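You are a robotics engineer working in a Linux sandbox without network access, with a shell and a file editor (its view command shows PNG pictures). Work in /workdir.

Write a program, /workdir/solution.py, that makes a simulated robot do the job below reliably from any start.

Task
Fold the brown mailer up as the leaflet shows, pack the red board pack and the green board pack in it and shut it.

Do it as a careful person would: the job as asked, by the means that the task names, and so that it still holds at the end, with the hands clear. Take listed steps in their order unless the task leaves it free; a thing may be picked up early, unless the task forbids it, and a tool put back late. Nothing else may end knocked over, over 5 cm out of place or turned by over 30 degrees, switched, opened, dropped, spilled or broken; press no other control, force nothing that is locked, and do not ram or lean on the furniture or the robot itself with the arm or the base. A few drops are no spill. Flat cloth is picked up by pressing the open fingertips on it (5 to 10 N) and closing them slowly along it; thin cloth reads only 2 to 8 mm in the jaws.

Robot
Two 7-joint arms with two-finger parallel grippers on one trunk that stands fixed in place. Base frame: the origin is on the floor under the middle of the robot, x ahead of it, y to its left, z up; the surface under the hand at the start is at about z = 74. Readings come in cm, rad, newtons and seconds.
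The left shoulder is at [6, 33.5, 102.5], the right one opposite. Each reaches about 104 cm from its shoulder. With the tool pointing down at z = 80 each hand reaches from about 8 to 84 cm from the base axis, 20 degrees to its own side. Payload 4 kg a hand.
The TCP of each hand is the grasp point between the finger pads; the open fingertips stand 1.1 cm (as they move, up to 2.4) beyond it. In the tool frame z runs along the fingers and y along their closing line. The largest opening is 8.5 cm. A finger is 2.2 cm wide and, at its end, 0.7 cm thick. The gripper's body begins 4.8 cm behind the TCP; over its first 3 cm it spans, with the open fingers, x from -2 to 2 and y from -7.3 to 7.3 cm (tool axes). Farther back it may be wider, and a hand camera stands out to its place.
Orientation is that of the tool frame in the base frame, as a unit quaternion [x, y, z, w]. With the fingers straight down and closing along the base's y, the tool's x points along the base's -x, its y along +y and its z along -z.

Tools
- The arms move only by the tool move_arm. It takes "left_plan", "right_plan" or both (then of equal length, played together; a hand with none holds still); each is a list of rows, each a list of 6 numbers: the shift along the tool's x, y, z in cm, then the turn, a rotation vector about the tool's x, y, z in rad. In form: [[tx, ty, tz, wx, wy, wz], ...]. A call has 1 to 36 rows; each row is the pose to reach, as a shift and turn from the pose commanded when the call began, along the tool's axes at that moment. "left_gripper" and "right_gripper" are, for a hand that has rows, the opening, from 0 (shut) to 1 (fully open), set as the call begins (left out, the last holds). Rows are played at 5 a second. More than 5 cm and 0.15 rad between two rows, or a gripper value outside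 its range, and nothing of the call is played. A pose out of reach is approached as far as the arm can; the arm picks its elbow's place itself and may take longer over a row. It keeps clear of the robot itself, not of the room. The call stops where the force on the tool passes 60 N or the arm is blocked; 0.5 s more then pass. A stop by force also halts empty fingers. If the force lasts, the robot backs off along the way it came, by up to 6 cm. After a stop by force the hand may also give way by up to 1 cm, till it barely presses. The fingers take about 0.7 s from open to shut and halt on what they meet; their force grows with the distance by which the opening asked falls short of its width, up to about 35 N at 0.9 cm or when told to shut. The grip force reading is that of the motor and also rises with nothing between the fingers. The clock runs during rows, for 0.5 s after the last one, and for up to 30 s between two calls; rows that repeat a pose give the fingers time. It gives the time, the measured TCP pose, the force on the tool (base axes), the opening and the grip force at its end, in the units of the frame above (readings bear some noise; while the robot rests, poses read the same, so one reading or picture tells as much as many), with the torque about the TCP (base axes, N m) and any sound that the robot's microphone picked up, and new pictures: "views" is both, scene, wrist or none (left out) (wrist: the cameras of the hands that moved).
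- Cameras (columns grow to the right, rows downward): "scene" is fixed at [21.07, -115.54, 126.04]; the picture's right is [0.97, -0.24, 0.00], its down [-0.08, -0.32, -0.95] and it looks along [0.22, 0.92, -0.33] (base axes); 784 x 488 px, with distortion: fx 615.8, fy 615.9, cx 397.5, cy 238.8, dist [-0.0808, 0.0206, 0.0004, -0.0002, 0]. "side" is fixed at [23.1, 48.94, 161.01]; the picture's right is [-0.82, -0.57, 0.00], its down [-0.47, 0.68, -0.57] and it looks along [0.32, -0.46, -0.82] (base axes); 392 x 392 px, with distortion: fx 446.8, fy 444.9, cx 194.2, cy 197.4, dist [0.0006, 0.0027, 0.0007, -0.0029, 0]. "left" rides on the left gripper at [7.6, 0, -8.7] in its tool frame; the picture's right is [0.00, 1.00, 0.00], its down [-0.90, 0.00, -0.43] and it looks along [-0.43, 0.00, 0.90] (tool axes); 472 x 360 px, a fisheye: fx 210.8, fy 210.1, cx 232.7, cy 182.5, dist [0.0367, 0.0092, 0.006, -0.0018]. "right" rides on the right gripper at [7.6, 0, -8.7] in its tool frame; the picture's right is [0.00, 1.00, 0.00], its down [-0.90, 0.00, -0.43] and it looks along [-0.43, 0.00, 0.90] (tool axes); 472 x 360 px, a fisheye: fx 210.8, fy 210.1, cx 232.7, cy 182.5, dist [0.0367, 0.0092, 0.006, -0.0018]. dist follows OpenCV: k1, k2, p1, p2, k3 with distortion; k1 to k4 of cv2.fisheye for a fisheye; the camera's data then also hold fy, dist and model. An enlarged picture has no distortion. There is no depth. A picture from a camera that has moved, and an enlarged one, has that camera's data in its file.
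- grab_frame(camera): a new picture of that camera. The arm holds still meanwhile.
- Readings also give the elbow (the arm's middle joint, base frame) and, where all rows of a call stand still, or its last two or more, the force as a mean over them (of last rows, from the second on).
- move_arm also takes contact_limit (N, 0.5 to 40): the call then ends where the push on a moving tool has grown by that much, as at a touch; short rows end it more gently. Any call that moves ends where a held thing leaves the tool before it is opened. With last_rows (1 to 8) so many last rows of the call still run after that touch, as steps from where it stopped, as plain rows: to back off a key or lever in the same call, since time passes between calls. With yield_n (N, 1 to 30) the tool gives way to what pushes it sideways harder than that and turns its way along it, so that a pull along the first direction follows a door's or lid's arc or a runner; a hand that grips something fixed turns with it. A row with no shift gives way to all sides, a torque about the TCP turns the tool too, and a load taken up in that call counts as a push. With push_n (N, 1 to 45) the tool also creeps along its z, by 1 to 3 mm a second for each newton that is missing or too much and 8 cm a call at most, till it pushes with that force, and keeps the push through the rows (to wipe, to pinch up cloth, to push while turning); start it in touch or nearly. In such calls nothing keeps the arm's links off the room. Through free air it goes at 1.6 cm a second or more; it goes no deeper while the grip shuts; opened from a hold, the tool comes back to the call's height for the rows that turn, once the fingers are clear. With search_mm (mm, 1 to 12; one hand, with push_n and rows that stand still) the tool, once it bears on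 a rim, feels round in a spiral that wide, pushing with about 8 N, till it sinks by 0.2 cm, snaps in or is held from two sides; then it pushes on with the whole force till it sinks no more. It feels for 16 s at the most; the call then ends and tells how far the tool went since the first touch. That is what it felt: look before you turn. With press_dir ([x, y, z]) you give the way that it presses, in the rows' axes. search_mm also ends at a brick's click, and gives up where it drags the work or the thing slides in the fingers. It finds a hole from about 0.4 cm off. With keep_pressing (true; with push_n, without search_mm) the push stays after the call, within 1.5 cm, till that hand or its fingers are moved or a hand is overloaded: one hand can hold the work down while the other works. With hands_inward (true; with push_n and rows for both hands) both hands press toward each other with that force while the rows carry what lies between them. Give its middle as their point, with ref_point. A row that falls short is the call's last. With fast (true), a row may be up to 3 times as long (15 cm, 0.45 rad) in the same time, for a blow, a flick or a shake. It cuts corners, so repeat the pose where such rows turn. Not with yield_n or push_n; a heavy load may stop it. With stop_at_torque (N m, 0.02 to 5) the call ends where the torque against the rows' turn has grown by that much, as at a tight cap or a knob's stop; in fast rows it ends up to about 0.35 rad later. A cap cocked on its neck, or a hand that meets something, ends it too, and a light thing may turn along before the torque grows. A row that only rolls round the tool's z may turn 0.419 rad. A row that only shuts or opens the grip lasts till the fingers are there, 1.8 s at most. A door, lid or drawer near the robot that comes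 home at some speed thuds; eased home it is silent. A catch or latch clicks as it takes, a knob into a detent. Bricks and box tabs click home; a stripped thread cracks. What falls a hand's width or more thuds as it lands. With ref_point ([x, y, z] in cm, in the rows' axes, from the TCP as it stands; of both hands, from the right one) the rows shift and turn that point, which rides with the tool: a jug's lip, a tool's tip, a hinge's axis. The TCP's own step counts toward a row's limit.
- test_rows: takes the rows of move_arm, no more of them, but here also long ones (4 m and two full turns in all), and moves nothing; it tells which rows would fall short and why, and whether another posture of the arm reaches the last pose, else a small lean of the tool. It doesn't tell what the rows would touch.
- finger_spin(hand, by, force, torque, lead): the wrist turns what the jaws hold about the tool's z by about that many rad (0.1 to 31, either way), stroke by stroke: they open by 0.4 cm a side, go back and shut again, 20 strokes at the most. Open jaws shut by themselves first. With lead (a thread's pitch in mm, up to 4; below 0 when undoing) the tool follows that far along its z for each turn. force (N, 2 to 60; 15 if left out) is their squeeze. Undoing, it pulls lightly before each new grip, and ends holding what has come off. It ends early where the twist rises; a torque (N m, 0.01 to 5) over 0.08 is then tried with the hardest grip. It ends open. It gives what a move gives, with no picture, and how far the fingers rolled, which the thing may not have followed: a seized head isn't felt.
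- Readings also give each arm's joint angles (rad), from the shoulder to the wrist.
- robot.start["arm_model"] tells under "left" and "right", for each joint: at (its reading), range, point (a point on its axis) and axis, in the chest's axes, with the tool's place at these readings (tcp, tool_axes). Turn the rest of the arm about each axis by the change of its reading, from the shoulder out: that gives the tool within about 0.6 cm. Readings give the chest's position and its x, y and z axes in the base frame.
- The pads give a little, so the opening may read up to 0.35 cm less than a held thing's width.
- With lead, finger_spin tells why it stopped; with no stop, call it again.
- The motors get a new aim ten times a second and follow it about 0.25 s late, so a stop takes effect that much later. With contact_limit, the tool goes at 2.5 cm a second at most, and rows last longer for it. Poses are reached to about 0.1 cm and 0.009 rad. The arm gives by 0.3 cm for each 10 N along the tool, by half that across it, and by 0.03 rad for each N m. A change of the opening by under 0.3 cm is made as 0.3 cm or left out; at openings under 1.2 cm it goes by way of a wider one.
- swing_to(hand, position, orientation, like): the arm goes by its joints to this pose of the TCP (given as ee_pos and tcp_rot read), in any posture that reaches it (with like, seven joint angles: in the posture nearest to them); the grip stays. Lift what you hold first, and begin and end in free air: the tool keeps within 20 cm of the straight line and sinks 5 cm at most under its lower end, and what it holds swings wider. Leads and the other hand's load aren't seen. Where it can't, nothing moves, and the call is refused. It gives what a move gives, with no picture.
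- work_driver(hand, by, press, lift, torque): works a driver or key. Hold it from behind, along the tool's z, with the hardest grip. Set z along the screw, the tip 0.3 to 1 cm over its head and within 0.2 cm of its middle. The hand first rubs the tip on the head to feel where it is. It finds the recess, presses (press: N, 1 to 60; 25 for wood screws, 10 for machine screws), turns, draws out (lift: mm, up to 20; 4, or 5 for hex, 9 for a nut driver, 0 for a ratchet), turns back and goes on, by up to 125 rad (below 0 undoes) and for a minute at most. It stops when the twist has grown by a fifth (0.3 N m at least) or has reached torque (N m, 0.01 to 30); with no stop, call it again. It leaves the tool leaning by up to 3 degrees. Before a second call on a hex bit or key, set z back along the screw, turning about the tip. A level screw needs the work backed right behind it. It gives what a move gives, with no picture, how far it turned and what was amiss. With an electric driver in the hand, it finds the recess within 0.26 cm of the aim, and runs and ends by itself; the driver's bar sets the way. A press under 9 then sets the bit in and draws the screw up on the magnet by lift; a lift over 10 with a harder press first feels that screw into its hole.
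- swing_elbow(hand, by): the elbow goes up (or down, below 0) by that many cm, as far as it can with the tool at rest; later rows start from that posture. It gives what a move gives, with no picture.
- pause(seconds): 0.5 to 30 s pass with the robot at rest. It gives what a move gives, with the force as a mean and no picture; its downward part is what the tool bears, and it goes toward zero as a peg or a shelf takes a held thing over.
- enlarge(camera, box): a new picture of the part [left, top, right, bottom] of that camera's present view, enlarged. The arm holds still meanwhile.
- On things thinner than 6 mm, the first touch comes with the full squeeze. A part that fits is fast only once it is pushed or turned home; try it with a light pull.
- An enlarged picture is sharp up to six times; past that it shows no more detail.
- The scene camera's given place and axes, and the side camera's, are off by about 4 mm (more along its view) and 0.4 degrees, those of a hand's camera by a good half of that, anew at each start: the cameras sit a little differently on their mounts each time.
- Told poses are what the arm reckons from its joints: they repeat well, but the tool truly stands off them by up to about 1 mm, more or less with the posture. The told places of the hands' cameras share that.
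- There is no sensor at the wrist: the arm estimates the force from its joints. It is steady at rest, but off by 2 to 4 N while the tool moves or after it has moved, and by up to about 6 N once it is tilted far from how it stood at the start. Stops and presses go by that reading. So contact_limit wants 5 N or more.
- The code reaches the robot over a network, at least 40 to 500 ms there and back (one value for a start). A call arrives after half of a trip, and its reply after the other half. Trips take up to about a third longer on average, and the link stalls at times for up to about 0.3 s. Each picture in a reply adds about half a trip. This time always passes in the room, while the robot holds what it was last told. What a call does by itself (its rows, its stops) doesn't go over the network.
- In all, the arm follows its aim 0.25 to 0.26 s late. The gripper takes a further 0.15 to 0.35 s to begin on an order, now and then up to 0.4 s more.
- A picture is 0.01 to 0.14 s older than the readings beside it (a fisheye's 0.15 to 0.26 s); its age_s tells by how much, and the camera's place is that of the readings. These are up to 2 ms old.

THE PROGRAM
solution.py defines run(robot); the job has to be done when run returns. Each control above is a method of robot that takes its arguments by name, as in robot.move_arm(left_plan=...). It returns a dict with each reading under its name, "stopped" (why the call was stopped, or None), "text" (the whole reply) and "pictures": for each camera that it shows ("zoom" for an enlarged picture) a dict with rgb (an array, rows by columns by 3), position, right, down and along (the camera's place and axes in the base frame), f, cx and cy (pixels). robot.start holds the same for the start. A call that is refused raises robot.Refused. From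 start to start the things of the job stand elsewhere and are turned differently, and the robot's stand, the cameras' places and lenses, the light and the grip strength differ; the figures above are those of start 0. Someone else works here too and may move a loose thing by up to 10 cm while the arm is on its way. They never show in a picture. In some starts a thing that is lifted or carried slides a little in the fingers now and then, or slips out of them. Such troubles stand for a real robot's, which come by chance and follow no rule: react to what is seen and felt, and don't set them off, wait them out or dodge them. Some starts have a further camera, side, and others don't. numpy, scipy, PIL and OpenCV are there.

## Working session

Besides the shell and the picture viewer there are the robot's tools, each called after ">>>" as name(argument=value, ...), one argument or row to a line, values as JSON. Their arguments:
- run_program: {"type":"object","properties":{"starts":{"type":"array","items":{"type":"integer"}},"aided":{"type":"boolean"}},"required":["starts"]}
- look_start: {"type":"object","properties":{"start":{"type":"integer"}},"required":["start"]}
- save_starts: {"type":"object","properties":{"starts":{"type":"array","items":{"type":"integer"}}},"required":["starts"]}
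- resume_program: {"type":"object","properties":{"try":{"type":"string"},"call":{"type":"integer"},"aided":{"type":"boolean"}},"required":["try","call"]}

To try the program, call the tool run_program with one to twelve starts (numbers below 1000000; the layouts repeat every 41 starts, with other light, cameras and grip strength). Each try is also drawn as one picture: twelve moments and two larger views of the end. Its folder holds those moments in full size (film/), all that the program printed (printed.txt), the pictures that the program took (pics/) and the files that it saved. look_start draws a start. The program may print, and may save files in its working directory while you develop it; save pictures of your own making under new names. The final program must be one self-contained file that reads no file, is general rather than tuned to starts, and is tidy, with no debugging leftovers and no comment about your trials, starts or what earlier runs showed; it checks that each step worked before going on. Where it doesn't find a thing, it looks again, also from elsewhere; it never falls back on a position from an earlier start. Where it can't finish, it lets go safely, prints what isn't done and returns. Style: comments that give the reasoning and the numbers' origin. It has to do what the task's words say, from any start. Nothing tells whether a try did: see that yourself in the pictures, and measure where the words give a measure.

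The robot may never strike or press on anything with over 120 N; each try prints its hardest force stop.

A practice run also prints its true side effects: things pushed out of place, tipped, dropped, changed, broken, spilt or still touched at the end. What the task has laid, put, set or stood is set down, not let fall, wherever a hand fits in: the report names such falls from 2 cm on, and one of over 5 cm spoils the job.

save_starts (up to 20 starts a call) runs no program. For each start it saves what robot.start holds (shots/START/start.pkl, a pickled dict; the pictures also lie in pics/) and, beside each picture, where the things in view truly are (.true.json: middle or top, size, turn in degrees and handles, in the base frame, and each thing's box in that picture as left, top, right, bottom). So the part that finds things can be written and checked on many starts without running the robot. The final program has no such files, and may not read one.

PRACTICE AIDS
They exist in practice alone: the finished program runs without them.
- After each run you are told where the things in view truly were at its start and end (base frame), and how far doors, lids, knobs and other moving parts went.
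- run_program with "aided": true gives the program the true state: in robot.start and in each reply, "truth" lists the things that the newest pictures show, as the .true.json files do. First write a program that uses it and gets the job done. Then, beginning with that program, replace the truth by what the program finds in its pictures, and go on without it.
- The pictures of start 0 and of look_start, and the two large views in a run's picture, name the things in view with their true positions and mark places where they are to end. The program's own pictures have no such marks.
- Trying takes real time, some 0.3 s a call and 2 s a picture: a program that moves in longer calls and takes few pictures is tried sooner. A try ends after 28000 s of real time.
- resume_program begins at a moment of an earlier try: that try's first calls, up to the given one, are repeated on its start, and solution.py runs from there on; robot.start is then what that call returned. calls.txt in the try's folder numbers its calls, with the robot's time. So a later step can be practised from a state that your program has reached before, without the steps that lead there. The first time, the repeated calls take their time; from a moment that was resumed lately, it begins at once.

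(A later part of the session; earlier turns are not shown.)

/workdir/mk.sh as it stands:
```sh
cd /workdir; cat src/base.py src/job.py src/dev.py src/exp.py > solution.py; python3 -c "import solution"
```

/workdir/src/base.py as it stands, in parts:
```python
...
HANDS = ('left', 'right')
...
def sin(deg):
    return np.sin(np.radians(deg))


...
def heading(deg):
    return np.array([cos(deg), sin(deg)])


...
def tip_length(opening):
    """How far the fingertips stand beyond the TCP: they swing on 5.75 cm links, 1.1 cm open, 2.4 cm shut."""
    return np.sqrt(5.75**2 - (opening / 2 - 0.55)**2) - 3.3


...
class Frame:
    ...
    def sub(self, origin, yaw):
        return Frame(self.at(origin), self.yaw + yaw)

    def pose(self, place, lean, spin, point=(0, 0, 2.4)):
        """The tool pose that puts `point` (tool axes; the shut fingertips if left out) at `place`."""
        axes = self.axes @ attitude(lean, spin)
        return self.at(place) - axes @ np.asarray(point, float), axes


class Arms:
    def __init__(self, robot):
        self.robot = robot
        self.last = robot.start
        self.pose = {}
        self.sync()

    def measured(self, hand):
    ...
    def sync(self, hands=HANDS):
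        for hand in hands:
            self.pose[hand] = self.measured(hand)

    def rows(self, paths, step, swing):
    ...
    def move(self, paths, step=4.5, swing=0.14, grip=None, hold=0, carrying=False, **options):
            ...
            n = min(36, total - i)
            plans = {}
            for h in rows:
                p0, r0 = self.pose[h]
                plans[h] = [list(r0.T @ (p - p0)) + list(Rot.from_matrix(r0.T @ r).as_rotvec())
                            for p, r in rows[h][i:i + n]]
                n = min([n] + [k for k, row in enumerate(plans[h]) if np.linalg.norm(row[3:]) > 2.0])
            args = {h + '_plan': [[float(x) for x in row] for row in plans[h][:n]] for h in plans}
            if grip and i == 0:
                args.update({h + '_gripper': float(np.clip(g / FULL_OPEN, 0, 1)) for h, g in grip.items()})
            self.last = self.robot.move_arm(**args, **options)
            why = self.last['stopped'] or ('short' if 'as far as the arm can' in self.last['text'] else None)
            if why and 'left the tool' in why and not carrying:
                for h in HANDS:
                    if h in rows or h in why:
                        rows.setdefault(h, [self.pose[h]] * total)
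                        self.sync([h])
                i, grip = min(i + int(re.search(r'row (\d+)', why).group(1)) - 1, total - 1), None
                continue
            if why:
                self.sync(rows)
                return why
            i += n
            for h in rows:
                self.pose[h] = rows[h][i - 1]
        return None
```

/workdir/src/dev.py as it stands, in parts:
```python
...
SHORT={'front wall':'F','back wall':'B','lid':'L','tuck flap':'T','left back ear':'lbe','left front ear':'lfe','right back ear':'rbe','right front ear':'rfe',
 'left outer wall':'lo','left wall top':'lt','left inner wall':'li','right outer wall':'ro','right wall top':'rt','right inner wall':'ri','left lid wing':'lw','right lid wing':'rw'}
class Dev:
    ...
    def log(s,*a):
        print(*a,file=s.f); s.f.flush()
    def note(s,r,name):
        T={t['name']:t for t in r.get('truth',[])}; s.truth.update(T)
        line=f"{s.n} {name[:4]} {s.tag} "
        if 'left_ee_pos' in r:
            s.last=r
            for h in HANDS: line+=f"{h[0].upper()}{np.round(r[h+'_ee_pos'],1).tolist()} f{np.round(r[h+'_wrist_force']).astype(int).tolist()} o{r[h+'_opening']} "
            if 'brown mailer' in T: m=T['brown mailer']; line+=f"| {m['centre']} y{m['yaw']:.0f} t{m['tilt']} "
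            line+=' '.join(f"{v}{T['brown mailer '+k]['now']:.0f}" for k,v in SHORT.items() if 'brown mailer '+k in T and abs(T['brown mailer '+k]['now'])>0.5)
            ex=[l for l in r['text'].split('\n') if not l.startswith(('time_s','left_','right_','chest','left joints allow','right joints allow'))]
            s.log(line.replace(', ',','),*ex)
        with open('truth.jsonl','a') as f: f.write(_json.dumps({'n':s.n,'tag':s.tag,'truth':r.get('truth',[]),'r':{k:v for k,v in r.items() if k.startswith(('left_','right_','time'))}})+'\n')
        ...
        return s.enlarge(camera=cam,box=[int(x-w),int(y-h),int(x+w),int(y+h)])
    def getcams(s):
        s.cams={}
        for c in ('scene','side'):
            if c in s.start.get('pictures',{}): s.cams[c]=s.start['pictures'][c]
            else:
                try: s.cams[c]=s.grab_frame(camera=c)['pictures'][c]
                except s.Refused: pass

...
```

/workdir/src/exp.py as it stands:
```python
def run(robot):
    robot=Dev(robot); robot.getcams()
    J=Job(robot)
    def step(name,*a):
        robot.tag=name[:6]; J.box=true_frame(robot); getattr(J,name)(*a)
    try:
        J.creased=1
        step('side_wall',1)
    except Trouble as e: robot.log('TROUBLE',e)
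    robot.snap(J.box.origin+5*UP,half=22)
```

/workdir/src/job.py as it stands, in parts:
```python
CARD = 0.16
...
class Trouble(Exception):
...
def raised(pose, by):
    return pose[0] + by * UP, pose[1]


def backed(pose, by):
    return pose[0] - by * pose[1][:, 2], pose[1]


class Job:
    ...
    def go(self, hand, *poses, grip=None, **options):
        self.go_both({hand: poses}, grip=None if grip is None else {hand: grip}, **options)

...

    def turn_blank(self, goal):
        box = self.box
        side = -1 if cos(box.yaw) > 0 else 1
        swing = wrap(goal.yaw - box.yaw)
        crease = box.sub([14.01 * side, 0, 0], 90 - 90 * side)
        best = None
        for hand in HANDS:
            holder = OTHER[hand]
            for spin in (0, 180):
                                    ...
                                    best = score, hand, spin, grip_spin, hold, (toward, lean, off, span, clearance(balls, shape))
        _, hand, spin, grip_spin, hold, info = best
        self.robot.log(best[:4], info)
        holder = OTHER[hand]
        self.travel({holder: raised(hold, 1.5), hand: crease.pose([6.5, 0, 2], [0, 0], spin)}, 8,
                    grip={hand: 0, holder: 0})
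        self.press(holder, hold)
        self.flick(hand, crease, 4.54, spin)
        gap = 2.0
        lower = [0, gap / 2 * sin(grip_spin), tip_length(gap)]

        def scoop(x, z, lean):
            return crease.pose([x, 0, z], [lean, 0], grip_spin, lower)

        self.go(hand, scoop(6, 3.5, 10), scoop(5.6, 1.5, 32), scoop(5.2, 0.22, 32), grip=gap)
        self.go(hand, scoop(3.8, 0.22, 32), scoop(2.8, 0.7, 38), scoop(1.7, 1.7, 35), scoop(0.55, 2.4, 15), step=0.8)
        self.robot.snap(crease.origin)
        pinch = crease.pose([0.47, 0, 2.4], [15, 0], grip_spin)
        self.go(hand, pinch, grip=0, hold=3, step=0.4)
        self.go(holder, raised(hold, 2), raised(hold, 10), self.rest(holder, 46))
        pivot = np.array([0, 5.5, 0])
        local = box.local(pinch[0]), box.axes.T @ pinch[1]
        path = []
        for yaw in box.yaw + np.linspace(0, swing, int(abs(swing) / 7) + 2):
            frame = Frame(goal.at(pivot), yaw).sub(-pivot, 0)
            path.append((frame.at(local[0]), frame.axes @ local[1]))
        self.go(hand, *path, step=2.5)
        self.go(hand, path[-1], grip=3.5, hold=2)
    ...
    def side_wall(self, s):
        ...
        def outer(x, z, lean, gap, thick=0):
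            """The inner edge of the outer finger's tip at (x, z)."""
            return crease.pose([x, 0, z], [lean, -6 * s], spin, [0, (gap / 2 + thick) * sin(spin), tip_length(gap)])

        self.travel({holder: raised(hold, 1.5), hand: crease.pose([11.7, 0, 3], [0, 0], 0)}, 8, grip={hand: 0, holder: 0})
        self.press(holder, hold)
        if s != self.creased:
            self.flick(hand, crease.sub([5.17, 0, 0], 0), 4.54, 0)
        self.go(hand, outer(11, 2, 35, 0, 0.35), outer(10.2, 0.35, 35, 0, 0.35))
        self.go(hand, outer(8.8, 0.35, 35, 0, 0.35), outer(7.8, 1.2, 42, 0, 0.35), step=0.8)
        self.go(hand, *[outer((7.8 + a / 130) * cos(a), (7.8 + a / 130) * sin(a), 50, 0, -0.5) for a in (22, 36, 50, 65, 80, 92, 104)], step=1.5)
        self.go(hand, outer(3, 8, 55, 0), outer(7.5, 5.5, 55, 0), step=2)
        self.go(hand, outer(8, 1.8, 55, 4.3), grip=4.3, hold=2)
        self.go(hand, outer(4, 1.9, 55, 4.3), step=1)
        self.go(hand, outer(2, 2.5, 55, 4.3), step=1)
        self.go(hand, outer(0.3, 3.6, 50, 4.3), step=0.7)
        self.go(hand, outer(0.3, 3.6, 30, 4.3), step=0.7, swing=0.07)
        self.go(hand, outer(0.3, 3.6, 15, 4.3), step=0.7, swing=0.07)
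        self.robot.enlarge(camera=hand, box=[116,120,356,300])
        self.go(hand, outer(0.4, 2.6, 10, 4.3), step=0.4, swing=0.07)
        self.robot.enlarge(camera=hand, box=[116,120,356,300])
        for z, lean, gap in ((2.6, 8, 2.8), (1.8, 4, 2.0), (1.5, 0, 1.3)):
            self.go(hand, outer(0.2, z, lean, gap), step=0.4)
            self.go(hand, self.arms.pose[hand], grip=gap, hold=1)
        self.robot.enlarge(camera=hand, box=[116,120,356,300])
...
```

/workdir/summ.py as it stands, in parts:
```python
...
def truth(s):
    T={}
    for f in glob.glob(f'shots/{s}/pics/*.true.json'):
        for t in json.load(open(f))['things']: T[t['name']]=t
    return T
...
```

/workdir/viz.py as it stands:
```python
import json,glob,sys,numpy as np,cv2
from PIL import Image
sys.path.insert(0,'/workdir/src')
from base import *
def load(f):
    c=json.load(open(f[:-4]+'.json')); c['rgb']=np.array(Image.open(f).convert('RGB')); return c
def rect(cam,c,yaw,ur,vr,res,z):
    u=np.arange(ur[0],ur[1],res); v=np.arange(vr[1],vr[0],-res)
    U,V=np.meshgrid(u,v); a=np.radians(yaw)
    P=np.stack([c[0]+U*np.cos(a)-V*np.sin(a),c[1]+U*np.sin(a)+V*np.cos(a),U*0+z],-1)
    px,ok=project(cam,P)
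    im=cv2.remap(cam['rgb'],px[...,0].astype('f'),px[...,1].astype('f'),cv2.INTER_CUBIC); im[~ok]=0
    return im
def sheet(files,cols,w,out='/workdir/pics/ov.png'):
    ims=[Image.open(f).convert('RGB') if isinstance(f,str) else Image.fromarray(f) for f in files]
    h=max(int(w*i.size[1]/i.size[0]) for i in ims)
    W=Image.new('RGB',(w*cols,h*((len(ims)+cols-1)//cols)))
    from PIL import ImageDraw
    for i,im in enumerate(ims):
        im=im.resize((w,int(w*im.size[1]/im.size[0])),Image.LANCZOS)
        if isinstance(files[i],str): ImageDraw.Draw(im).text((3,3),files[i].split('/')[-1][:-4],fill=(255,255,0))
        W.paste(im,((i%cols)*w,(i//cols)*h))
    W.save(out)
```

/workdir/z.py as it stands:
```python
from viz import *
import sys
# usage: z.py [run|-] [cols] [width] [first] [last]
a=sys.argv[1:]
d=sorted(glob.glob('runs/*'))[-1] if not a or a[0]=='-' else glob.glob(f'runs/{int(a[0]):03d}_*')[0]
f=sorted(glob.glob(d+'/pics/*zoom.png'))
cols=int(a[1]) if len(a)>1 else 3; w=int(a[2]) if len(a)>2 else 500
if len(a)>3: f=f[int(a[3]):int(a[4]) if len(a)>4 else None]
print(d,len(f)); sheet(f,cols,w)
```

View /workdir/pics/ov.png

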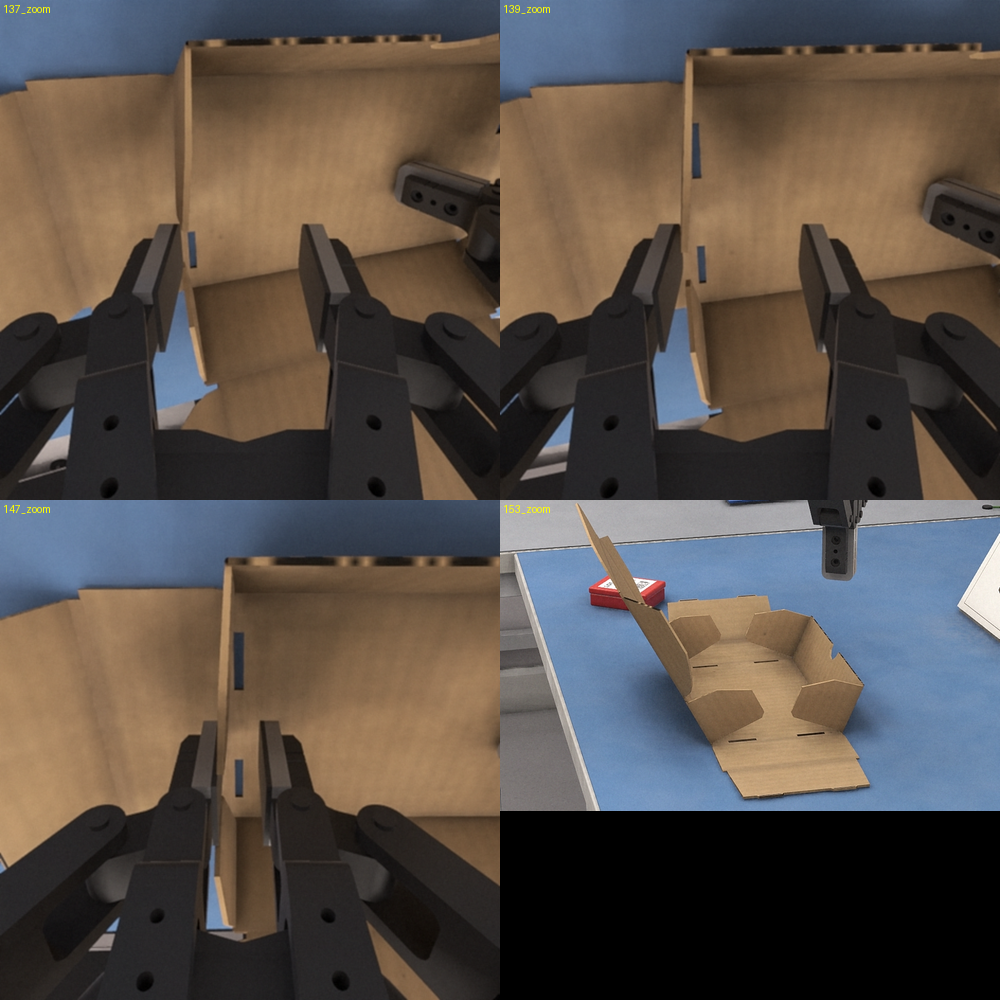

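```bash
cd /workdir && python3 - <<'E'
s=open('src/job.py').read()
old=s[s.index("        gap = 2.0\n"):s.index("        self.go(holder, raised(hold, 2), raised(hold, 10)")]
s=s.replace(old,"        pinch = self.grip_flap(hand, crease, grip_spin)\n")
s=s.replace("    def turn_blank(",'''    def grip_flap(self, hand, crease, spin):
        gap = 2.0
        lower = [0, gap / 2 * sin(spin), tip_length(gap)]

        def scoop(x, z, lean):
            return crease.pose([x, 0, z], [lean, 0], spin, lower)

        self.go(hand, scoop(6, 3.5, 10), scoop(5.6, 1.5, 32), scoop(5.2, 0.22, 32), grip=gap)
        self.go(hand, scoop(3.8, 0.22, 32), scoop(2.8, 0.7, 38), scoop(1.7, 1.7, 35), scoop(0.55, 2.4, 15), step=0.8)
        pinch = crease.pose([0.47, 0, 2.4], [15, 0], spin)
        self.go(hand, pinch, grip=0, hold=3, step=0.4)
        return pinch

    def turn_blank(''')
old=s[s.index("        self.go(hand, outer(11, 2, 35, 0, 0.35)"):s.index("        self.go(hand, outer(4, 1.9, 55, 4.3)")]
new='''        self.grip_flap(hand, crease.sub([5.17, 0, 0], 0), spin)

        def chain(a, d):
            x, z = 4.69 * heading(a) + 0.4 * heading(a + 10) + 2.3 * heading(d)
            return crease.pose([x, 0, z + CARD / 2], [90 - d, 0], spin)

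        self.go(hand, *[chain(a, 75 + a * 0.31) for a in (10, 20, 35, 50)])
        self.go(hand, *[chain(a, 75 + a * 0.31) for a in (65, 80, 94)], hold=2)
        self.go(hand, chain(75, 97), chain(55, 88))
        self.go(hand, chain(55, 88), grip=2, hold=2)
        self.go(hand, backed(chain(55, 88), 3.2), outer(7, 8, 30, 2), outer(8, 4, 55, 2))
        self.go(hand, outer(7.5, 1.8, 55, 4.3), grip=4.3, hold=2)
'''
s=s.replace(old,new)
open('src/job.py','w').write(s)
E
sh mk.sh
```

```text
(no output)
```

>>> resume_program(
  try="015_start0",
  call=89,
  aided=true,
)

```text
start 0: the program ran to its end; ended at 249 s after 35 calls; force stops 0; side effects: none; picture: runs/019_start0/film.png
truly, at the start (base frame, cm): brown mailer middle [47.8, -4.2, 74.1], turned -96.0 degrees; red board pack middle [43.7, 27.6, 75.0], turned 54.0 degrees; brown mailer inside top [48.2, -4.2, 74.2], turned -96.0 degrees; green board pack middle [41.0, -28.1, 75.0], turned -8.0 degrees; brown mailer right inner wall middle [46.0, -20.4, 74.1], turned to 0.0 degrees (shut 90.0, open 0.0); brown mailer right wall top middle [46.3, -17.9, 74.1], turned to 0.0 degrees (shut 90.0, open 0.0); brown mailer right outer wall middle [46.6, -15.3, 74.1], turned to -0.0 degrees (shut 90.0, open 0.0); brown mailer right back ear middle [54.4, -16.0, 74.1], turned to 0.0 degrees (shut 90.0, open 0.0); brown mailer right front ear middle [38.9, -14.3, 74.1], turned to -0.0 degrees (shut 90.0, open 0.0); brown mailer right lid wing middle [62.7, -15.6, 74.1], turned to 0.0 degrees (shut 90.0, open 0.0); brown mailer back wall middle [55.7, -5.0, 74.1], turned to -0.0 degrees (shut 90.0, open 0.0); brown mailer left inner wall middle [49.6, 12.0, 74.1], turned to 0.0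 degrees (shut 90.0, open 0.0); brown mailer left front ear middle [41.3, 7.6, 74.1], turned to -0.0 degrees (shut 90.0, open 0.0); brown mailer left wall top middle [49.3, 9.5, 74.1], turned to 0.0 degrees (shut 90.0, open 0.0); brown mailer left outer wall middle [49.0, 7.0, 74.1], turned to -0.0 degrees (shut 90.0, open 0.0); brown mailer front wall middle [40.0, -3.3, 74.1], turned to 0.0 degrees (shut 90.0, open 0.0)
truly, at the end (base frame, cm): brown mailer middle [49.7, -7.1, 74.1], turned 87.0 degrees; red board pack middle [43.7, 27.6, 75.0], turned 54.0 degrees; brown mailer inside top [49.3, -7.0, 74.2], turned 87.0 degrees; green board pack middle [41.0, -28.3, 75.0], turned -10.0 degrees; brown mailer left lid wing middle [39.4, -15.9, 83.7], turned to 33.7 degrees (shut 90.0, open 0.0); brown mailer left front ear middle [53.4, -16.1, 77.1], turned to 85.6 degrees (shut 90.0, open 0.0); brown mailer left back ear middle [44.7, -15.7, 77.2], turned to 83.3 degrees (shut 90.0, open 0.0); brown mailer left inner wall middle [48.8, -23.4, 74.2], turned to 0.1 degrees (shut 90.0, open 0.0); brown mailer left wall top middle [48.9, -20.8, 74.1], turned to 0.3 degrees (shut 90.0, open 0.0); brown mailer left outer wall middle [49.1, -18.2, 74.1], turned to 0.3 degrees (shut 90.0, open 0.0); brown mailer tuck flap middle [35.7, -6.2, 89.6], turned to 0.8 degrees (shut 90.0, open 0.0); brown mailer lid middle [39.3, -6.5, 83.0], turned to -0.7 degrees (shut 90.0, open 0.0); brown mailer right inner wall middle [50.7, 8.8, 75.9], turned to 25.3 degrees (shut 90.0, open 0.0); brown mailer right lid wing middle [40.0, 3.2, 83.4], turned to 9.2 degrees (shut 90.0, open 0.0); brown mailer front wall middle [56.2, -7.4, 76.2], turned to 67.3 degrees (shut 90.0, open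 0.0); brown mailer right wall top middle [50.5, 6.7, 74.5], turned to 4.1 degrees (shut 90.0, open 0.0)
truly, parts that move: brown mailer right inner wall turns from 90 (shut) to 0 (open) degrees: 0 at the start, 0 to 69.7 on the way, 25.3 at the end; brown mailer right wall top turns from 90 (shut) to 0 (open) degrees: 0 at the start, -0.1 to 15.6 on the way, 4.1 at the end; brown mailer right outer wall turns from 90 (shut) to 0 (open) degrees: -0 at the start, -0.2 to 22.5 on the way, 5 at the end; brown mailer right back ear turns from 90 (shut) to 0 (open) degrees: 0 at the start, 0 to 84.4 on the way, 83.7 at the end; brown mailer right front ear turns from 90 (shut) to 0 (open) degrees: -0 at the start, -0 to 84.5 on the way, 83.8 at the end; brown mailer right lid wing turns from 90 (shut) to 0 (open) degrees: 0 at the start, 0 to 9.2 on the way, 9.2 at the end; brown mailer back wall turns from 90 (shut) to 0 (open) degrees: -0 at the start, -0 to 62.7 on the way, 61.7 at the end; brown mailer left inner wall turns from 90 (shut) to 0 (open) degrees: 0 at the start, 0 to 0.1 on the way, 0.1 at the end
```

```bash
cd /workdir && ./lg - | sed 's/lbe8. lfe8.//; s/lt1//'; python3 z.py - 4 380
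```

```text
0 star  L[2,-1,-1] R[-1,-1,1] | [50.3,-0.9,74.1] y88  rbe84 rfe84  rt7 ri32 lw34 rw9
3 side_w L[2,-1,-1] R[-2,0,0] | [50.3,-0.9,74.1] y88 F67 B63 L-1  rfe84  rt7 ri32 lw34
4 side_w L[1,-1,-1] R[-3,-1,5] | [50.3,-0.9,74.1] y88 F67 B63 L-1  rfe84  rt7 ri32
5 side_w L[2,-1,-1] R[-8,-4,19] | [50.3,-0.9,74.1] y88 F67 B63 L-1  rfe84  rt7 ri32
6 side_w L[0,4,1] o2.07 R[-8,-5,20] | [50.3,-0.9,74.1] y88 F67 B63  rbe84 rfe84  ri16
7 side_w L[0,4,6] o2.73 R[-8,-4,19] | [50.3,-0.9,74.1] y88 F67 B63  rbe84 rfe84  rt9 ri70 rw9
8 side_w L[2,1,2] o2.73 R[-3,-1,3] | [50.3,-0.9,74.1] y88 F67 B63  rbe84 rfe84  rt9 ri60 stopped in row 4 (left hand): the held thing left the tool; the commanded pose is now the measured one
9 side_w L[-2,4,10] o2.73 R[-3,0,3] | [50.3,-0.9,74.1] y88 F67 B63  rbe84 rfe84  rt3 ri64
10 side_w L[0,0,0] o2.73 R[-3,0,3] | [50.3,-0.9,74.1] y88 F67 B63  rbe84 rfe84  ro22 rt16 ri62 rw9
11 side_w L[1,0,0] o2.73 R[-3,0,3] | [50.3,-0.9,74.1] y88 F67 B63  rbe84 rfe84  ro6 rt5 ri36 rw9
12 side_w L[0,0,-1] o2.73 R[-3,0,3] | [50.3,-0.9,74.1] y88 F67 B63  rbe84 rfe84  ro6 rt5 ri36 rw9
13 side_w L[0,0,-1] o2.73 R[-3,0,3] | [50.3,-0.9,74.1] y88 F67 B63  rbe84 rfe84  ro6 rt5 ri36 rw9
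14 side_w L[0,1,0] o2.73 R[-3,0,3] | [50.3,-0.9,74.1] y88 F67 B63  rbe84 rfe84  ro5 rt5 ri30
15 side_w L[2,0,0] o4.29 R[-1,-1,2] | [50.2,-2.2,74.1] y88 F67 B62 L-1  rbe84 rfe84  ri12
16 side_w L[1,7,1] o4.33 R[-2,0,5] | [49.9,-5.0,74.1] y87 F67 B62 L-1  rbe84 rfe84  ri15
17 side_w L[1,6,2] o4.33 R[-1,0,7] | [49.7,-6.8,74.1] y87 F67 B62 L-1  rbe84 rfe84 ri23 rw9
18 side_w L[-1,10,9] o4.33 R[-1,0,5] | [49.7,-7.1,74.1] y87 F67 B62 L-1  rbe84 rfe84 rt1 ri47 rw9
19 side_w L[0,6,6] o4.37 R[-1,0,6] | [49.7,-7.1,74.1] y87 F67 B62 L-1  rbe84 rfe84 rt3 ri48 rw9
20 side_w L[0,-1,0] o4.29 R[-1,-1,6] | [49.7,-7.1,74.1] y87 F67 B62 L-1  rbe84 rfe84 ro5 rt5 ri34 rw9
22 side_w L[0,0,0] o4.29 R[-1,0,6] | [49.7,-7.1,74.1] y87 F67 B62 L-1  rbe84 rfe84 ro4 rt5 ri28 rw9
24 side_w L[1,0,-1] o4.29 R[-1,-1,6] | [49.7,-7.1,74.1] y87 F67 B62 L-1  rbe84 rfe84 ro3 rt4 ri26 rw9
25 side_w L[1,0,-1] o2.81 R[-1,-1,6] | [49.7,-7.1,74.1] y87 F67 B62 L-1  rbe84 rfe84 ro5 rt4 ri26 rw9
26 side_w L[1,-1,-1] o2.81 R[-1,-1,6] | [49.7,-7.1,74.1] y87 F67 B62 L-1  rbe84 rfe84 ro1 rt4 ri24 rw9
27 side_w L[1,-1,0] o1.99 R[-1,0,6] | [49.7,-7.1,74.1] y87 F67 B62 L-1  rbe84 rfe84 ro2 rt4 ri24 rw9
28 side_w L[1,-1,0] o1.99 R[-2,-1,6] | [49.7,-7.1,74.1] y87 F67 B62 L-1  rbe84 rfe84 rt3 ri23 rw9
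29 side_w L[2,-1,0] o1.29 R[-1,0,6] | [49.7,-7.1,74.1] y87 F67 B62 L-1  rbe84 rfe84 ro1 rt3 ri23 rw9
31 side_w L[1,-1,0] R[-1,0,6] | [49.7,-7.1,74.1] y87 F67 B62 L-1  rbe84 rfe84 ro4 rt4 ri24 rw9
32 side_w L[1,-1,0] o2.5 R[-1,0,6] | [49.7,-7.1,74.1] y87 F67 B62 L-1  rbe84 rfe84 rt2 ri22 rw9
33 side_w L[0,-1,-1] o2.5 R[-1,0,6] | [49.7,-7.1,74.1] y87 F67 B62 L-1  rbe84 rfe84 ro5 rt4 ri25 rw9
34 side_w L[1,0,-1] o2.5 R[-1,2,0] | [49.7,-7.1,74.1] y87 F67 L-1 T1  rt4 ri25 lw34 rw9
runs/019_start0 4
```

View /workdir/pics/ov.png

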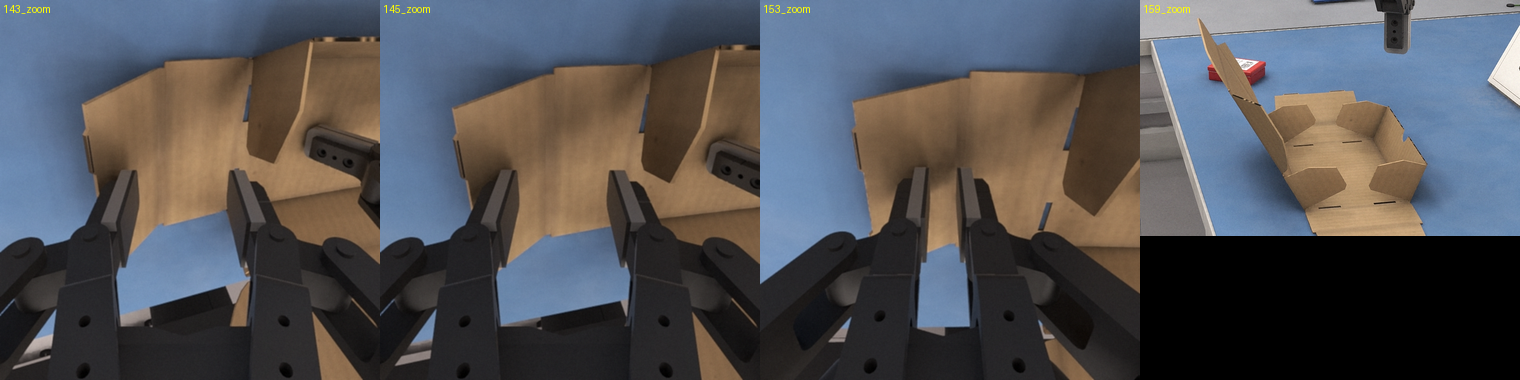

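```bash
cd /workdir && python3 - <<'E'
s=open('src/base.py').read()
old=s[s.index("            if why and 'left the tool' in why"):s.index("            i += n\n")]
new='''            if why and 'left the tool' in why and not carrying:
                for h in HANDS:
                    rows.setdefault(h, [self.pose[h]] * total)
                self.sync()
                i = min(i + int(re.search(r'row (\\d+)', why).group(1)) - 1, total - 1)
                grip = dict(self.grip)
                continue
            if why:
                self.sync(HANDS if self.last['stopped'] else rows)
                return why
            grip = None
'''
s=s.replace(old,new)
s=s.replace("            if grip and i == 0:\n","            if grip:\n                self.grip.update(grip)\n")
s=s.replace("        self.pose = {}\n","        self.pose = {}\n        self.grip = {}\n")
open('src/base.py','w').write(s)
s=open('src/job.py').read()
old=s[s.index("        gap = 2.0\n"):s.index("        pinch = crease.pose([0.47")]
new='''        gap = 4.0
        lower = [0, gap / 2 * sin(spin), tip_length(gap)]

        def scoop(x, z, lean):
            return crease.pose([x, 0, z], [lean, 0], spin, lower)

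        self.go(hand, scoop(7.4, 4, 30), grip=gap)
        self.go(hand, scoop(6, 1.5, 34), scoop(5.2, 0.25, 34), step=1.5)
        self.go(hand, scoop(3.9, 0.25, 34), scoop(3, 0.3, 30), step=0.8)
        self.go(hand, scoop(2.6, 0.3, 24), grip=1.5, hold=2)
'''
s=s.replace(old,new)
s=s.replace("        self.go(hand, chain(75, 97), chain(55, 88))","        self.robot.expect(s,o=(80,100))\n        self.go(hand, chain(75, 97), chain(55, 88))")
s=s.replace("        self.go(hand, outer(0.3, 3.6, 30, 4.3)","        self.robot.expect(s,o=(70,110))\n        self.go(hand, outer(0.3, 3.6, 30, 4.3)")
open('src/job.py','w').write(s)
s=open('src/dev.py').read()
s=s.replace("    def getcams(s):",'''    def expect(s,side=0,**kw):
        L={v:k for k,v in SHORT.items()}
        for k,(a,b) in kw.items():
            k={0:'',1:'r',-1:'l'}[side]+k; t=s.truth.get('brown mailer '+L[k])
            if t and not a<=t['now']<=b: raise Trouble(f"expected {k} in {a,b}: {t['now']}")
    def getcams(s):''')
open('src/dev.py','w').write(s)
open('lg','w').write('''#!/usr/bin/env python3
# lg [run|-] [x] [from] : log with only the changed crease angles
import sys,glob,re,os
os.chdir('/workdir'); a=sys.argv[1:]
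d=sorted(glob.glob('runs/*'))[-1] if not a or a[0]=='-' else glob.glob(f'runs/{int(a[0]):03d}_*')[0]
pos='x' in a[1:]; tags=[x for x in a[1:] if x!='x']; st={}
for l in open(d+'/log.txt'):
    l=l.rstrip(); m=re.match(r'(\\d+) (\\w+) (\\S*) L(\\S+) f(\\S+) o(\\S+) R(\\S+) f(\\S+) o(\\S+) ?(.*)',l)
    if not m:
        if not tags or 'TROUBLE' in l or any(t in st.get('tag','') for t in tags): print(l)
        continue
    n,name,tag,lp,lf,lo,rp,rf,ro,rest=m.groups(); out=[n]
    if name!='move': out.append(name)
    if tag!=st.get('tag'): out.append(tag.upper()); st['tag']=tag
    for h,p,f,o in (('L',lp,lf,lo),('R',rp,rf,ro)):
        t=''; F=eval(f)
        if pos and p!=st.get(h+'p'): t+=p; st[h+'p']=p
        if max(abs(x-y) for x,y in zip(F,st.get(h+'f',[0,0,0])))>2: t+='f'+f; st[h+'f']=F
        if abs(float(o)-st.get(h+'o',-1))>0.06: t+='o'+o; st[h+'o']=float(o)
        if t: out.append(h+':'+t)
    m=re.match(r'\\| (\\S+ y\\S+ t\\S+) ?(.*)',rest)
    if m:
        if m[1]!=st.get('box'): out.append(m[1].replace(',74.1]',']').replace(' t0','')); st['box']=m[1]
        rest=m[2]
    ws=rest.split()
    while ws and (m:=re.fullmatch(r'([A-Za-z]+)(-?\\d+)',ws[0])):
        ws.pop(0)
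        if abs(int(m[2])-st.get(m[1],0))>1: out.append(m[0]); st[m[1]]=int(m[2])
    t=re.sub(r'; the commanded pose.*','',' '.join(ws)).replace('the force on the tool changed by as much as was asked','CONTACT')
    if not tags or any(x in tag for x in tags): print(*out,t)
''')
s=open('src/dev.py').read()
s=s.replace(" and abs(T['brown mailer '+k]['now'])>0.5)",")")
open('src/dev.py','w').write(s)
E
sh mk.sh
```

```text
(no output)
```

>>> resume_program(
  try="015_start0",
  call=89,
  aided=true,
)

```text
start 0: the program ran to its end; ended at 210 s after 15 calls; force stops 1, the hardest at 60 N; side effects: pk box is still touched; pk box right inner is still touched; picture: runs/020_start0/film.png
truly, at the start (base frame, cm): brown mailer middle [47.8, -4.2, 74.1], turned -96.0 degrees; red board pack middle [43.7, 27.6, 75.0], turned 54.0 degrees; brown mailer inside top [48.2, -4.2, 74.2], turned -96.0 degrees; green board pack middle [41.0, -28.1, 75.0], turned -8.0 degrees; brown mailer right inner wall middle [46.0, -20.4, 74.1], turned to 0.0 degrees (shut 90.0, open 0.0); brown mailer right wall top middle [46.3, -17.9, 74.1], turned to 0.0 degrees (shut 90.0, open 0.0); brown mailer right outer wall middle [46.6, -15.3, 74.1], turned to -0.0 degrees (shut 90.0, open 0.0); brown mailer right back ear middle [54.4, -16.0, 74.1], turned to 0.0 degrees (shut 90.0, open 0.0); brown mailer right front ear middle [38.9, -14.3, 74.1], turned to -0.0 degrees (shut 90.0, open 0.0); brown mailer right lid wing middle [62.7, -15.6, 74.1], turned to 0.0 degrees (shut 90.0, open 0.0); brown mailer back wall middle [55.7, -5.0, 74.1], turned to -0.0 degrees (shut 90.0, open 0.0); brown mailer left inner wall middle [49.6, 12.0, 74.1], turned to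 0.0 degrees (shut 90.0, open 0.0); brown mailer left front ear middle [41.3, 7.6, 74.1], turned to -0.0 degrees (shut 90.0, open 0.0); brown mailer left wall top middle [49.3, 9.5, 74.1], turned to 0.0 degrees (shut 90.0, open 0.0); brown mailer left outer wall middle [49.0, 7.0, 74.1], turned to -0.0 degrees (shut 90.0, open 0.0); brown mailer front wall middle [40.0, -3.3, 74.1], turned to 0.0 degrees (shut 90.0, open 0.0)
truly, at the end (base frame, cm): brown mailer middle [50.4, -0.7, 74.1], turned 88.0 degrees; red board pack middle [43.7, 27.6, 75.0], turned 54.0 degrees; brown mailer inside top [50.0, -0.7, 74.2], turned 88.0 degrees; green board pack middle [41.0, -28.1, 75.0], turned -8.0 degrees; brown mailer right inner wall middle [50.7, 11.5, 80.5], turned to 24.9 degrees (shut 90.0, open 0.0); brown mailer right wall top middle [50.7, 11.1, 78.0], turned to 6.7 degrees (shut 90.0, open 0.0); brown mailer left front ear middle [54.4, -9.5, 77.1], turned to 86.2 degrees (shut 90.0, open 0.0); brown mailer left back ear middle [45.7, -9.4, 77.2], turned to 83.9 degrees (shut 90.0, open 0.0); brown mailer right outer wall middle [50.7, 9.6, 76.0], turned to 52.5 degrees (shut 90.0, open 0.0); brown mailer right front ear middle [54.9, 8.0, 77.1], turned to 84.5 degrees (shut 90.0, open 0.0); brown mailer front wall middle [56.9, -0.8, 76.2], turned to 67.3 degrees (shut 90.0, open 0.0); brown mailer left outer wall middle [50.1, -11.9, 74.1], turned to 0.9 degrees (shut 90.0, open 0.0); brown mailer back wall middle [43.7, -0.5, 76.2], turned to 62.5 degrees (shut 90.0, open 0.0); brown mailer right back ear middle [46.2, 8.3, 77.2], turned to 84.3 degrees (shut 90.0, open 0.0); brown mailer left wall top middle [50.0, -14.4, 74.2], turned to 1.0 degrees (shut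 90.0, open 0.0); brown mailer right lid wing middle [40.4, 9.3, 83.5], turned to 9.2 degrees (shut 90.0, open 0.0)
truly, parts that move: brown mailer right inner wall turns from 90 (shut) to 0 (open) degrees: 0 at the start, 0 to 48.7 on the way, 24.9 at the end; brown mailer right wall top turns from 90 (shut) to 0 (open) degrees: 0 at the start, 0 to 11.9 on the way, 6.7 at the end; brown mailer right outer wall turns from 90 (shut) to 0 (open) degrees: -0 at the start, -0 to 93.6 on the way, 52.5 at the end; brown mailer right back ear turns from 90 (shut) to 0 (open) degrees: 0 at the start, 0 to 97.1 on the way, 84.3 at the end; brown mailer right front ear turns from 90 (shut) to 0 (open) degrees: -0 at the start, -0 to 98.4 on the way, 84.5 at the end; brown mailer right lid wing turns from 90 (shut) to 0 (open) degrees: 0 at the start, 0 to 9.2 on the way, 9.2 at the end; brown mailer back wall turns from 90 (shut) to 0 (open) degrees: -0 at the start, -0 to 62.7 on the way, 62.5 at the end; brown mailer left inner wall turns from 90 (shut) to 0 (open) degrees: 0 at the start, 0 to 0 on the way, 0 at the end
```

```bash
cd /workdir && ./lg - ; python3 z.py - 4 380
```

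```text
0 star  L:o0.0 R:o0.0 [50.3,-0.9] y88 lbe84 lfe86 rbe84 rfe84 rt7 ri32 lw34 rw9 
3 SIDE_W F67 B63 
4 R:f[-4,-1,5] 
5 R:f[-8,-4,19] 
6 L:o4.02 
7 
8 
9 L:o1.48 ro2 rt10 ri40 
10 L:f[3,-5,-2]o0.2 ro14 rt12 ri49 
11 L:f[1,-4,-7] [50.3,-0.7,74.4] y89 t2 lo2 ro53 rt6 ri29 
12 L:f[3,1,-8] R:f[-8,-3,22] [50.4,-0.7,74.6] y88 t4 rbe97 rfe98 lo4 ro94 rt1 ri6 
13 L:f[2,-4,-9] [50.4,-0.7,74.5] y89 t3 rbe84 rfe85 ro59 rt5 ri22 
14 L:f[1,0,0]o1.99 R:f[-3,-1,2] [50.4,-0.7] y88 lo1 ro53 rt7 ri25 stops so far: 1, the hardest at 60 N stopped in row 1 (right hand): the force on the tool passed its limit at 60 N (the readings are from after the stop)
TROUBLE stopped in row 1 (right hand): the force on the tool passed its limit at 60 N (the readings are from after the stop); the commanded pose is now the measured one
runs/020_start0 1
```

```bash
cd /workdir && python3 - <<'E'
s=open('src/job.py').read()
s=s.replace('''grip=1.5, hold=2)
        pinch = crease.pose([0.47, 0, 2.4], [15, 0], spin)
        self.go(hand, pinch, grip=0, hold=3, step=0.4)
        return pinch
''','''grip=1.2, hold=2)
''')
s=s.replace('''        pinch = self.grip_flap(hand, crease, grip_spin)
''','''        self.grip_flap(hand, crease, grip_spin)
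        pinch = crease.pose([0.47, 0, 2.4], [15, 0], grip_spin)
        self.go(hand, pinch, step=0.8)
        self.go(hand, pinch, grip=0, hold=3)
''')
s=s.replace("for a in (10, 20, 35, 50)])","for a in (5, 12, 20, 35, 50)], step=1)")
s=s.replace('''        self.go(hand, chain(55, 88), grip=2, hold=2)
        self.go(hand, backed(chain(55, 88), 3.2), outer(7, 8, 30, 2), outer(8, 4, 55, 2))''','''        self.go(hand, backed(chain(55, 88), 5.4), outer(7, 9, 30, 1.2), outer(8, 4, 55, 1.2), step=2)''')
open('src/job.py','w').write(s)
E
sh mk.sh
```

```text
(no output)
```

>>> resume_program(
  try="015_start0",
  call=89,
  aided=true,
)

```text
start 0: the program ran to its end; ended at 206 s after 12 calls; force stops 0; side effects: pk box is still touched; pk box right inner is still touched; picture: runs/021_start0/film.png
truly, at the start (base frame, cm): brown mailer middle [47.8, -4.2, 74.1], turned -96.0 degrees; red board pack middle [43.7, 27.6, 75.0], turned 54.0 degrees; brown mailer inside top [48.2, -4.2, 74.2], turned -96.0 degrees; green board pack middle [41.0, -28.1, 75.0], turned -8.0 degrees; brown mailer right inner wall middle [46.0, -20.4, 74.1], turned to 0.0 degrees (shut 90.0, open 0.0); brown mailer right wall top middle [46.3, -17.9, 74.1], turned to 0.0 degrees (shut 90.0, open 0.0); brown mailer right outer wall middle [46.6, -15.3, 74.1], turned to -0.0 degrees (shut 90.0, open 0.0); brown mailer right back ear middle [54.4, -16.0, 74.1], turned to 0.0 degrees (shut 90.0, open 0.0); brown mailer right front ear middle [38.9, -14.3, 74.1], turned to -0.0 degrees (shut 90.0, open 0.0); brown mailer right lid wing middle [62.7, -15.6, 74.1], turned to 0.0 degrees (shut 90.0, open 0.0); brown mailer back wall middle [55.7, -5.0, 74.1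], turned to -0.0 degrees (shut 90.0, open 0.0); brown mailer left inner wall middle [49.6, 12.0, 74.1], turned to 0.0 degrees (shut 90.0, open 0.0); brown mailer left front ear middle [41.3, 7.6, 74.1], turned to -0.0 degrees (shut 90.0, open 0.0); brown mailer left wall top middle [49.3, 9.5, 74.1], turned to 0.0 degrees (shut 90.0, open 0.0); brown mailer left outer wall middle [49.0, 7.0, 74.1], turned to -0.0 degrees (shut 90.0, open 0.0); brown mailer front wall middle [40.0, -3.3, 74.1], turned to 0.0 degrees (shut 90.0, open 0.0)
truly, at the end (base frame, cm): brown mailer middle [50.4, -0.9, 74.1], turned 88.0 degrees; red board pack middle [43.7, 27.6, 75.0], turned 54.0 degrees; brown mailer inside top [50.0, -0.9, 74.2], turned 88.0 degrees; green board pack middle [41.0, -28.1, 75.0], turned -8.0 degrees; brown mailer right inner wall middle [50.7, 8.7, 80.3], turned to 58.4 degrees (shut 90.0, open 0.0); brown mailer left front ear middle [54.3, -9.8, 77.1], turned to 86.4 degrees (shut 90.0, open 0.0); brown mailer right wall top middle [50.7, 10.3, 78.4], turned to 16.0 degrees (shut 90.0, open 0.0); brown mailer left back ear middle [45.6, -9.6, 77.2], turned to 84.0 degrees (shut 90.0, open 0.0); brown mailer front wall middle [56.8, -1.1, 76.2], turned to 67.3 degrees (shut 90.0, open 0.0); brown mailer back wall middle [43.7, -0.7, 76.2], turned to 62.7 degrees (shut 90.0, open 0.0); brown mailer left outer wall middle [50.0, -12.1, 74.1], turned to 0.1 degrees (shut 90.0, open 0.0); brown mailer right front ear middle [54.9, 7.8, 77.1], turned to 84.5 degrees (shut 90.0, open 0.0); brown mailer right outer wall middle [50.7, 9.1, 76.2], turned to 60.2 degrees (shut 90.0, open 0.0); brown mailer right back ear middle [46.2, 8.1, 77.2], turned to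 84.3 degrees (shut 90.0, open 0.0); brown mailer left wall top middle [49.9, -14.7, 74.1], turned to 1.2 degrees (shut 90.0, open 0.0); brown mailer right lid wing middle [40.5, 9.1, 83.5], turned to 9.2 degrees (shut 90.0, open 0.0)
truly, parts that move: brown mailer right inner wall turns from 90 (shut) to 0 (open) degrees: 0 at the start, 0 to 58.6 on the way, 58.4 at the end; brown mailer right wall top turns from 90 (shut) to 0 (open) degrees: 0 at the start, 0 to 16 on the way, 16 at the end; brown mailer right outer wall turns from 90 (shut) to 0 (open) degrees: -0 at the start, -0 to 60.2 on the way, 60.2 at the end; brown mailer right back ear turns from 90 (shut) to 0 (open) degrees: 0 at the start, 0 to 84.4 on the way, 84.3 at the end; brown mailer right front ear turns from 90 (shut) to 0 (open) degrees: -0 at the start, -0 to 84.5 on the way, 84.5 at the end; brown mailer right lid wing turns from 90 (shut) to 0 (open) degrees: 0 at the start, 0 to 9.2 on the way, 9.2 at the end; brown mailer back wall turns from 90 (shut) to 0 (open) degrees: -0 at the start, -0 to 62.7 on the way, 62.7 at the end; brown mailer left inner wall turns from 90 (shut) to 0 (open) degrees: 0 at the start, 0 to 0 on the way, 0 at the end
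```

```bash
cd /workdir && ./lg - ; python3 z.py - 2 500
```

```text
0 star  L:o0.0 R:o0.0 [50.3,-0.9] y88 lbe84 lfe86 rbe84 rfe84 rt7 ri32 lw34 rw9 
3 SIDE_W F67 B63 
4 R:f[-3,-1,5] 
5 R:f[-8,-4,19] 
6 L:o4.02 
7 
8 
9 L:o1.21 rt10 ri42 
10 ro30 rt15 ri55 
11 [50.4,-0.9] y88 ro60 ri59 
TROUBLE expected ro in (80, 100): 60.2
runs/021_start0 1
```

View /workdir/pics/ov.png

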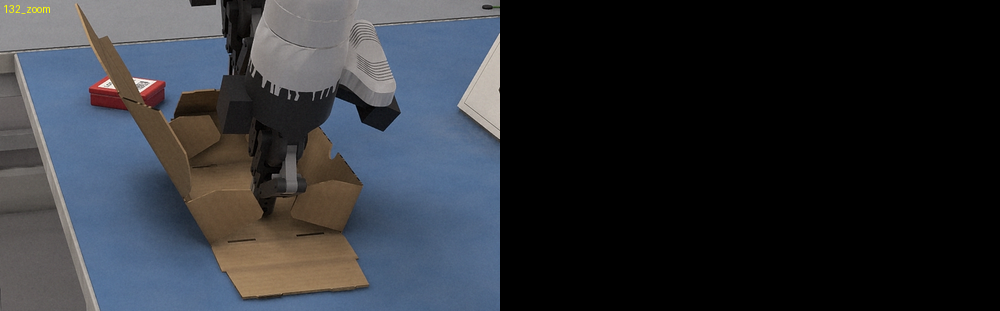

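```bash
cd /workdir && python3 - <<'E'
s=open('src/job.py').read()
s=s.replace("        self.go(hand, *[chain(a, 75 + a * 0.31) for a in (5, 12, 20, 35, 50)], step=1)","        self.go(hand, chain(5, 75), grip=0.45, hold=2)\n        self.go(hand, *[chain(a, 75 + a * 0.31) for a in (12, 20, 35, 50)], step=1)")
s=s.replace("+ 2.3 * heading(d)","+ 2.5 * heading(d)")
open('src/job.py','w').write(s)
E
sh mk.sh
```

```text
(no output)
```

>>> resume_program(
  try="015_start0",
  call=89,
  aided=true,
)

```text
start 0: the program ran to its end; ended at 208 s after 14 calls; force stops 0; side effects: pk box is still touched; pk box right inner is still touched; picture: runs/022_start0/film.png
truly, at the start (base frame, cm): brown mailer middle [47.8, -4.2, 74.1], turned -96.0 degrees; red board pack middle [43.7, 27.6, 75.0], turned 54.0 degrees; brown mailer inside top [48.2, -4.2, 74.2], turned -96.0 degrees; green board pack middle [41.0, -28.1, 75.0], turned -8.0 degrees; brown mailer right inner wall middle [46.0, -20.4, 74.1], turned to 0.0 degrees (shut 90.0, open 0.0); brown mailer right wall top middle [46.3, -17.9, 74.1], turned to 0.0 degrees (shut 90.0, open 0.0); brown mailer right outer wall middle [46.6, -15.3, 74.1], turned to -0.0 degrees (shut 90.0, open 0.0); brown mailer right back ear middle [54.4, -16.0, 74.1], turned to 0.0 degrees (shut 90.0, open 0.0); brown mailer right front ear middle [38.9, -14.3, 74.1], turned to -0.0 degrees (shut 90.0, open 0.0); brown mailer right lid wing middle [62.7, -15.6, 74.1], turned to 0.0 degrees (shut 90.0, open 0.0); brown mailer back wall middle [55.7, -5.0, 74.1], turned to -0.0 degrees (shut 90.0, open 0.0); brown mailer left inner wall middle [49.6, 12.0, 74.1], turned to 0.0 degrees (shut 90.0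, open 0.0); brown mailer left front ear middle [41.3, 7.6, 74.1], turned to -0.0 degrees (shut 90.0, open 0.0); brown mailer left wall top middle [49.3, 9.5, 74.1], turned to 0.0 degrees (shut 90.0, open 0.0); brown mailer left outer wall middle [49.0, 7.0, 74.1], turned to -0.0 degrees (shut 90.0, open 0.0); brown mailer front wall middle [40.0, -3.3, 74.1], turned to 0.0 degrees (shut 90.0, open 0.0)
truly, at the end (base frame, cm): brown mailer middle [50.4, -0.9, 74.1], turned 88.0 degrees; red board pack middle [43.7, 27.6, 75.0], turned 54.0 degrees; brown mailer inside top [50.0, -0.9, 74.2], turned 88.0 degrees; green board pack middle [41.0, -28.1, 75.0], turned -8.0 degrees; brown mailer right inner wall middle [50.6, 8.0, 80.8], turned to 47.6 degrees (shut 90.0, open 0.0); brown mailer right wall top middle [50.7, 9.5, 78.8], turned to 12.7 degrees (shut 90.0, open 0.0); brown mailer left front ear middle [54.3, -9.8, 77.1], turned to 86.3 degrees (shut 90.0, open 0.0); brown mailer left back ear middle [45.6, -9.6, 77.2], turned to 84.0 degrees (shut 90.0, open 0.0); brown mailer front wall middle [56.9, -1.1, 76.2], turned to 67.3 degrees (shut 90.0, open 0.0); brown mailer back wall middle [43.7, -0.7, 76.2], turned to 62.7 degrees (shut 90.0, open 0.0); brown mailer left outer wall middle [50.0, -12.1, 74.1], turned to 0.1 degrees (shut 90.0, open 0.0); brown mailer right outer wall middle [50.7, 8.7, 76.3], turned to 70.9 degrees (shut 90.0, open 0.0); brown mailer right front ear middle [54.9, 7.8, 77.1], turned to 84.5 degrees (shut 90.0, open 0.0); brown mailer right back ear middle [46.2, 8.1, 77.2], turned to 84.3 degrees (shut 90.0, open 0.0); brown mailer left wall top middle [49.9, -14.7, 74.1], turned to 1.2 degrees (shut 90.0, open 0.0); brown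 mailer right lid wing middle [40.5, 9.1, 83.5], turned to 9.2 degrees (shut 90.0, open 0.0)
truly, parts that move: brown mailer right inner wall turns from 90 (shut) to 0 (open) degrees: 0 at the start, 0 to 52.6 on the way, 47.6 at the end; brown mailer right wall top turns from 90 (shut) to 0 (open) degrees: 0 at the start, 0 to 14.4 on the way, 12.7 at the end; brown mailer right outer wall turns from 90 (shut) to 0 (open) degrees: -0 at the start, -0 to 71.1 on the way, 70.9 at the end; brown mailer right back ear turns from 90 (shut) to 0 (open) degrees: 0 at the start, 0 to 84.4 on the way, 84.3 at the end; brown mailer right front ear turns from 90 (shut) to 0 (open) degrees: -0 at the start, -0 to 84.5 on the way, 84.5 at the end; brown mailer right lid wing turns from 90 (shut) to 0 (open) degrees: 0 at the start, 0 to 9.2 on the way, 9.2 at the end; brown mailer back wall turns from 90 (shut) to 0 (open) degrees: -0 at the start, -0 to 62.8 on the way, 62.7 at the end; brown mailer left inner wall turns from 90 (shut) to 0 (open) degrees: 0 at the start, 0 to 0 on the way, 0 at the end
```

```bash
cd /workdir && ./lg - ; python3 z.py - 2 500
```

```text
0 star  L:o0.0 R:o0.0 [50.3,-0.9] y88 lbe84 lfe86 rbe84 rfe84 rt7 ri32 lw34 rw9 
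3 SIDE_W F67 B63 
4 R:f[-3,-1,5] 
5 R:f[-8,-4,19] 
6 L:o4.02 
7 
8 
9 L:o1.21 ro2 rt10 ri41 
10 L:f[0,-4,-2]o0.39 ro18 
11 L:f[1,0,-1] R:f[-3,-1,3] [50.4,-0.9] y88 ro23 rt13 ri50 stopped in row 4 (left hand): the held thing left the tool
12 R:f[-9,-4,22] ro36 ri53 
13 L:o0.55 ro71 ri47 
TROUBLE expected ro in (80, 100): 71.1
runs/022_start0 1
```

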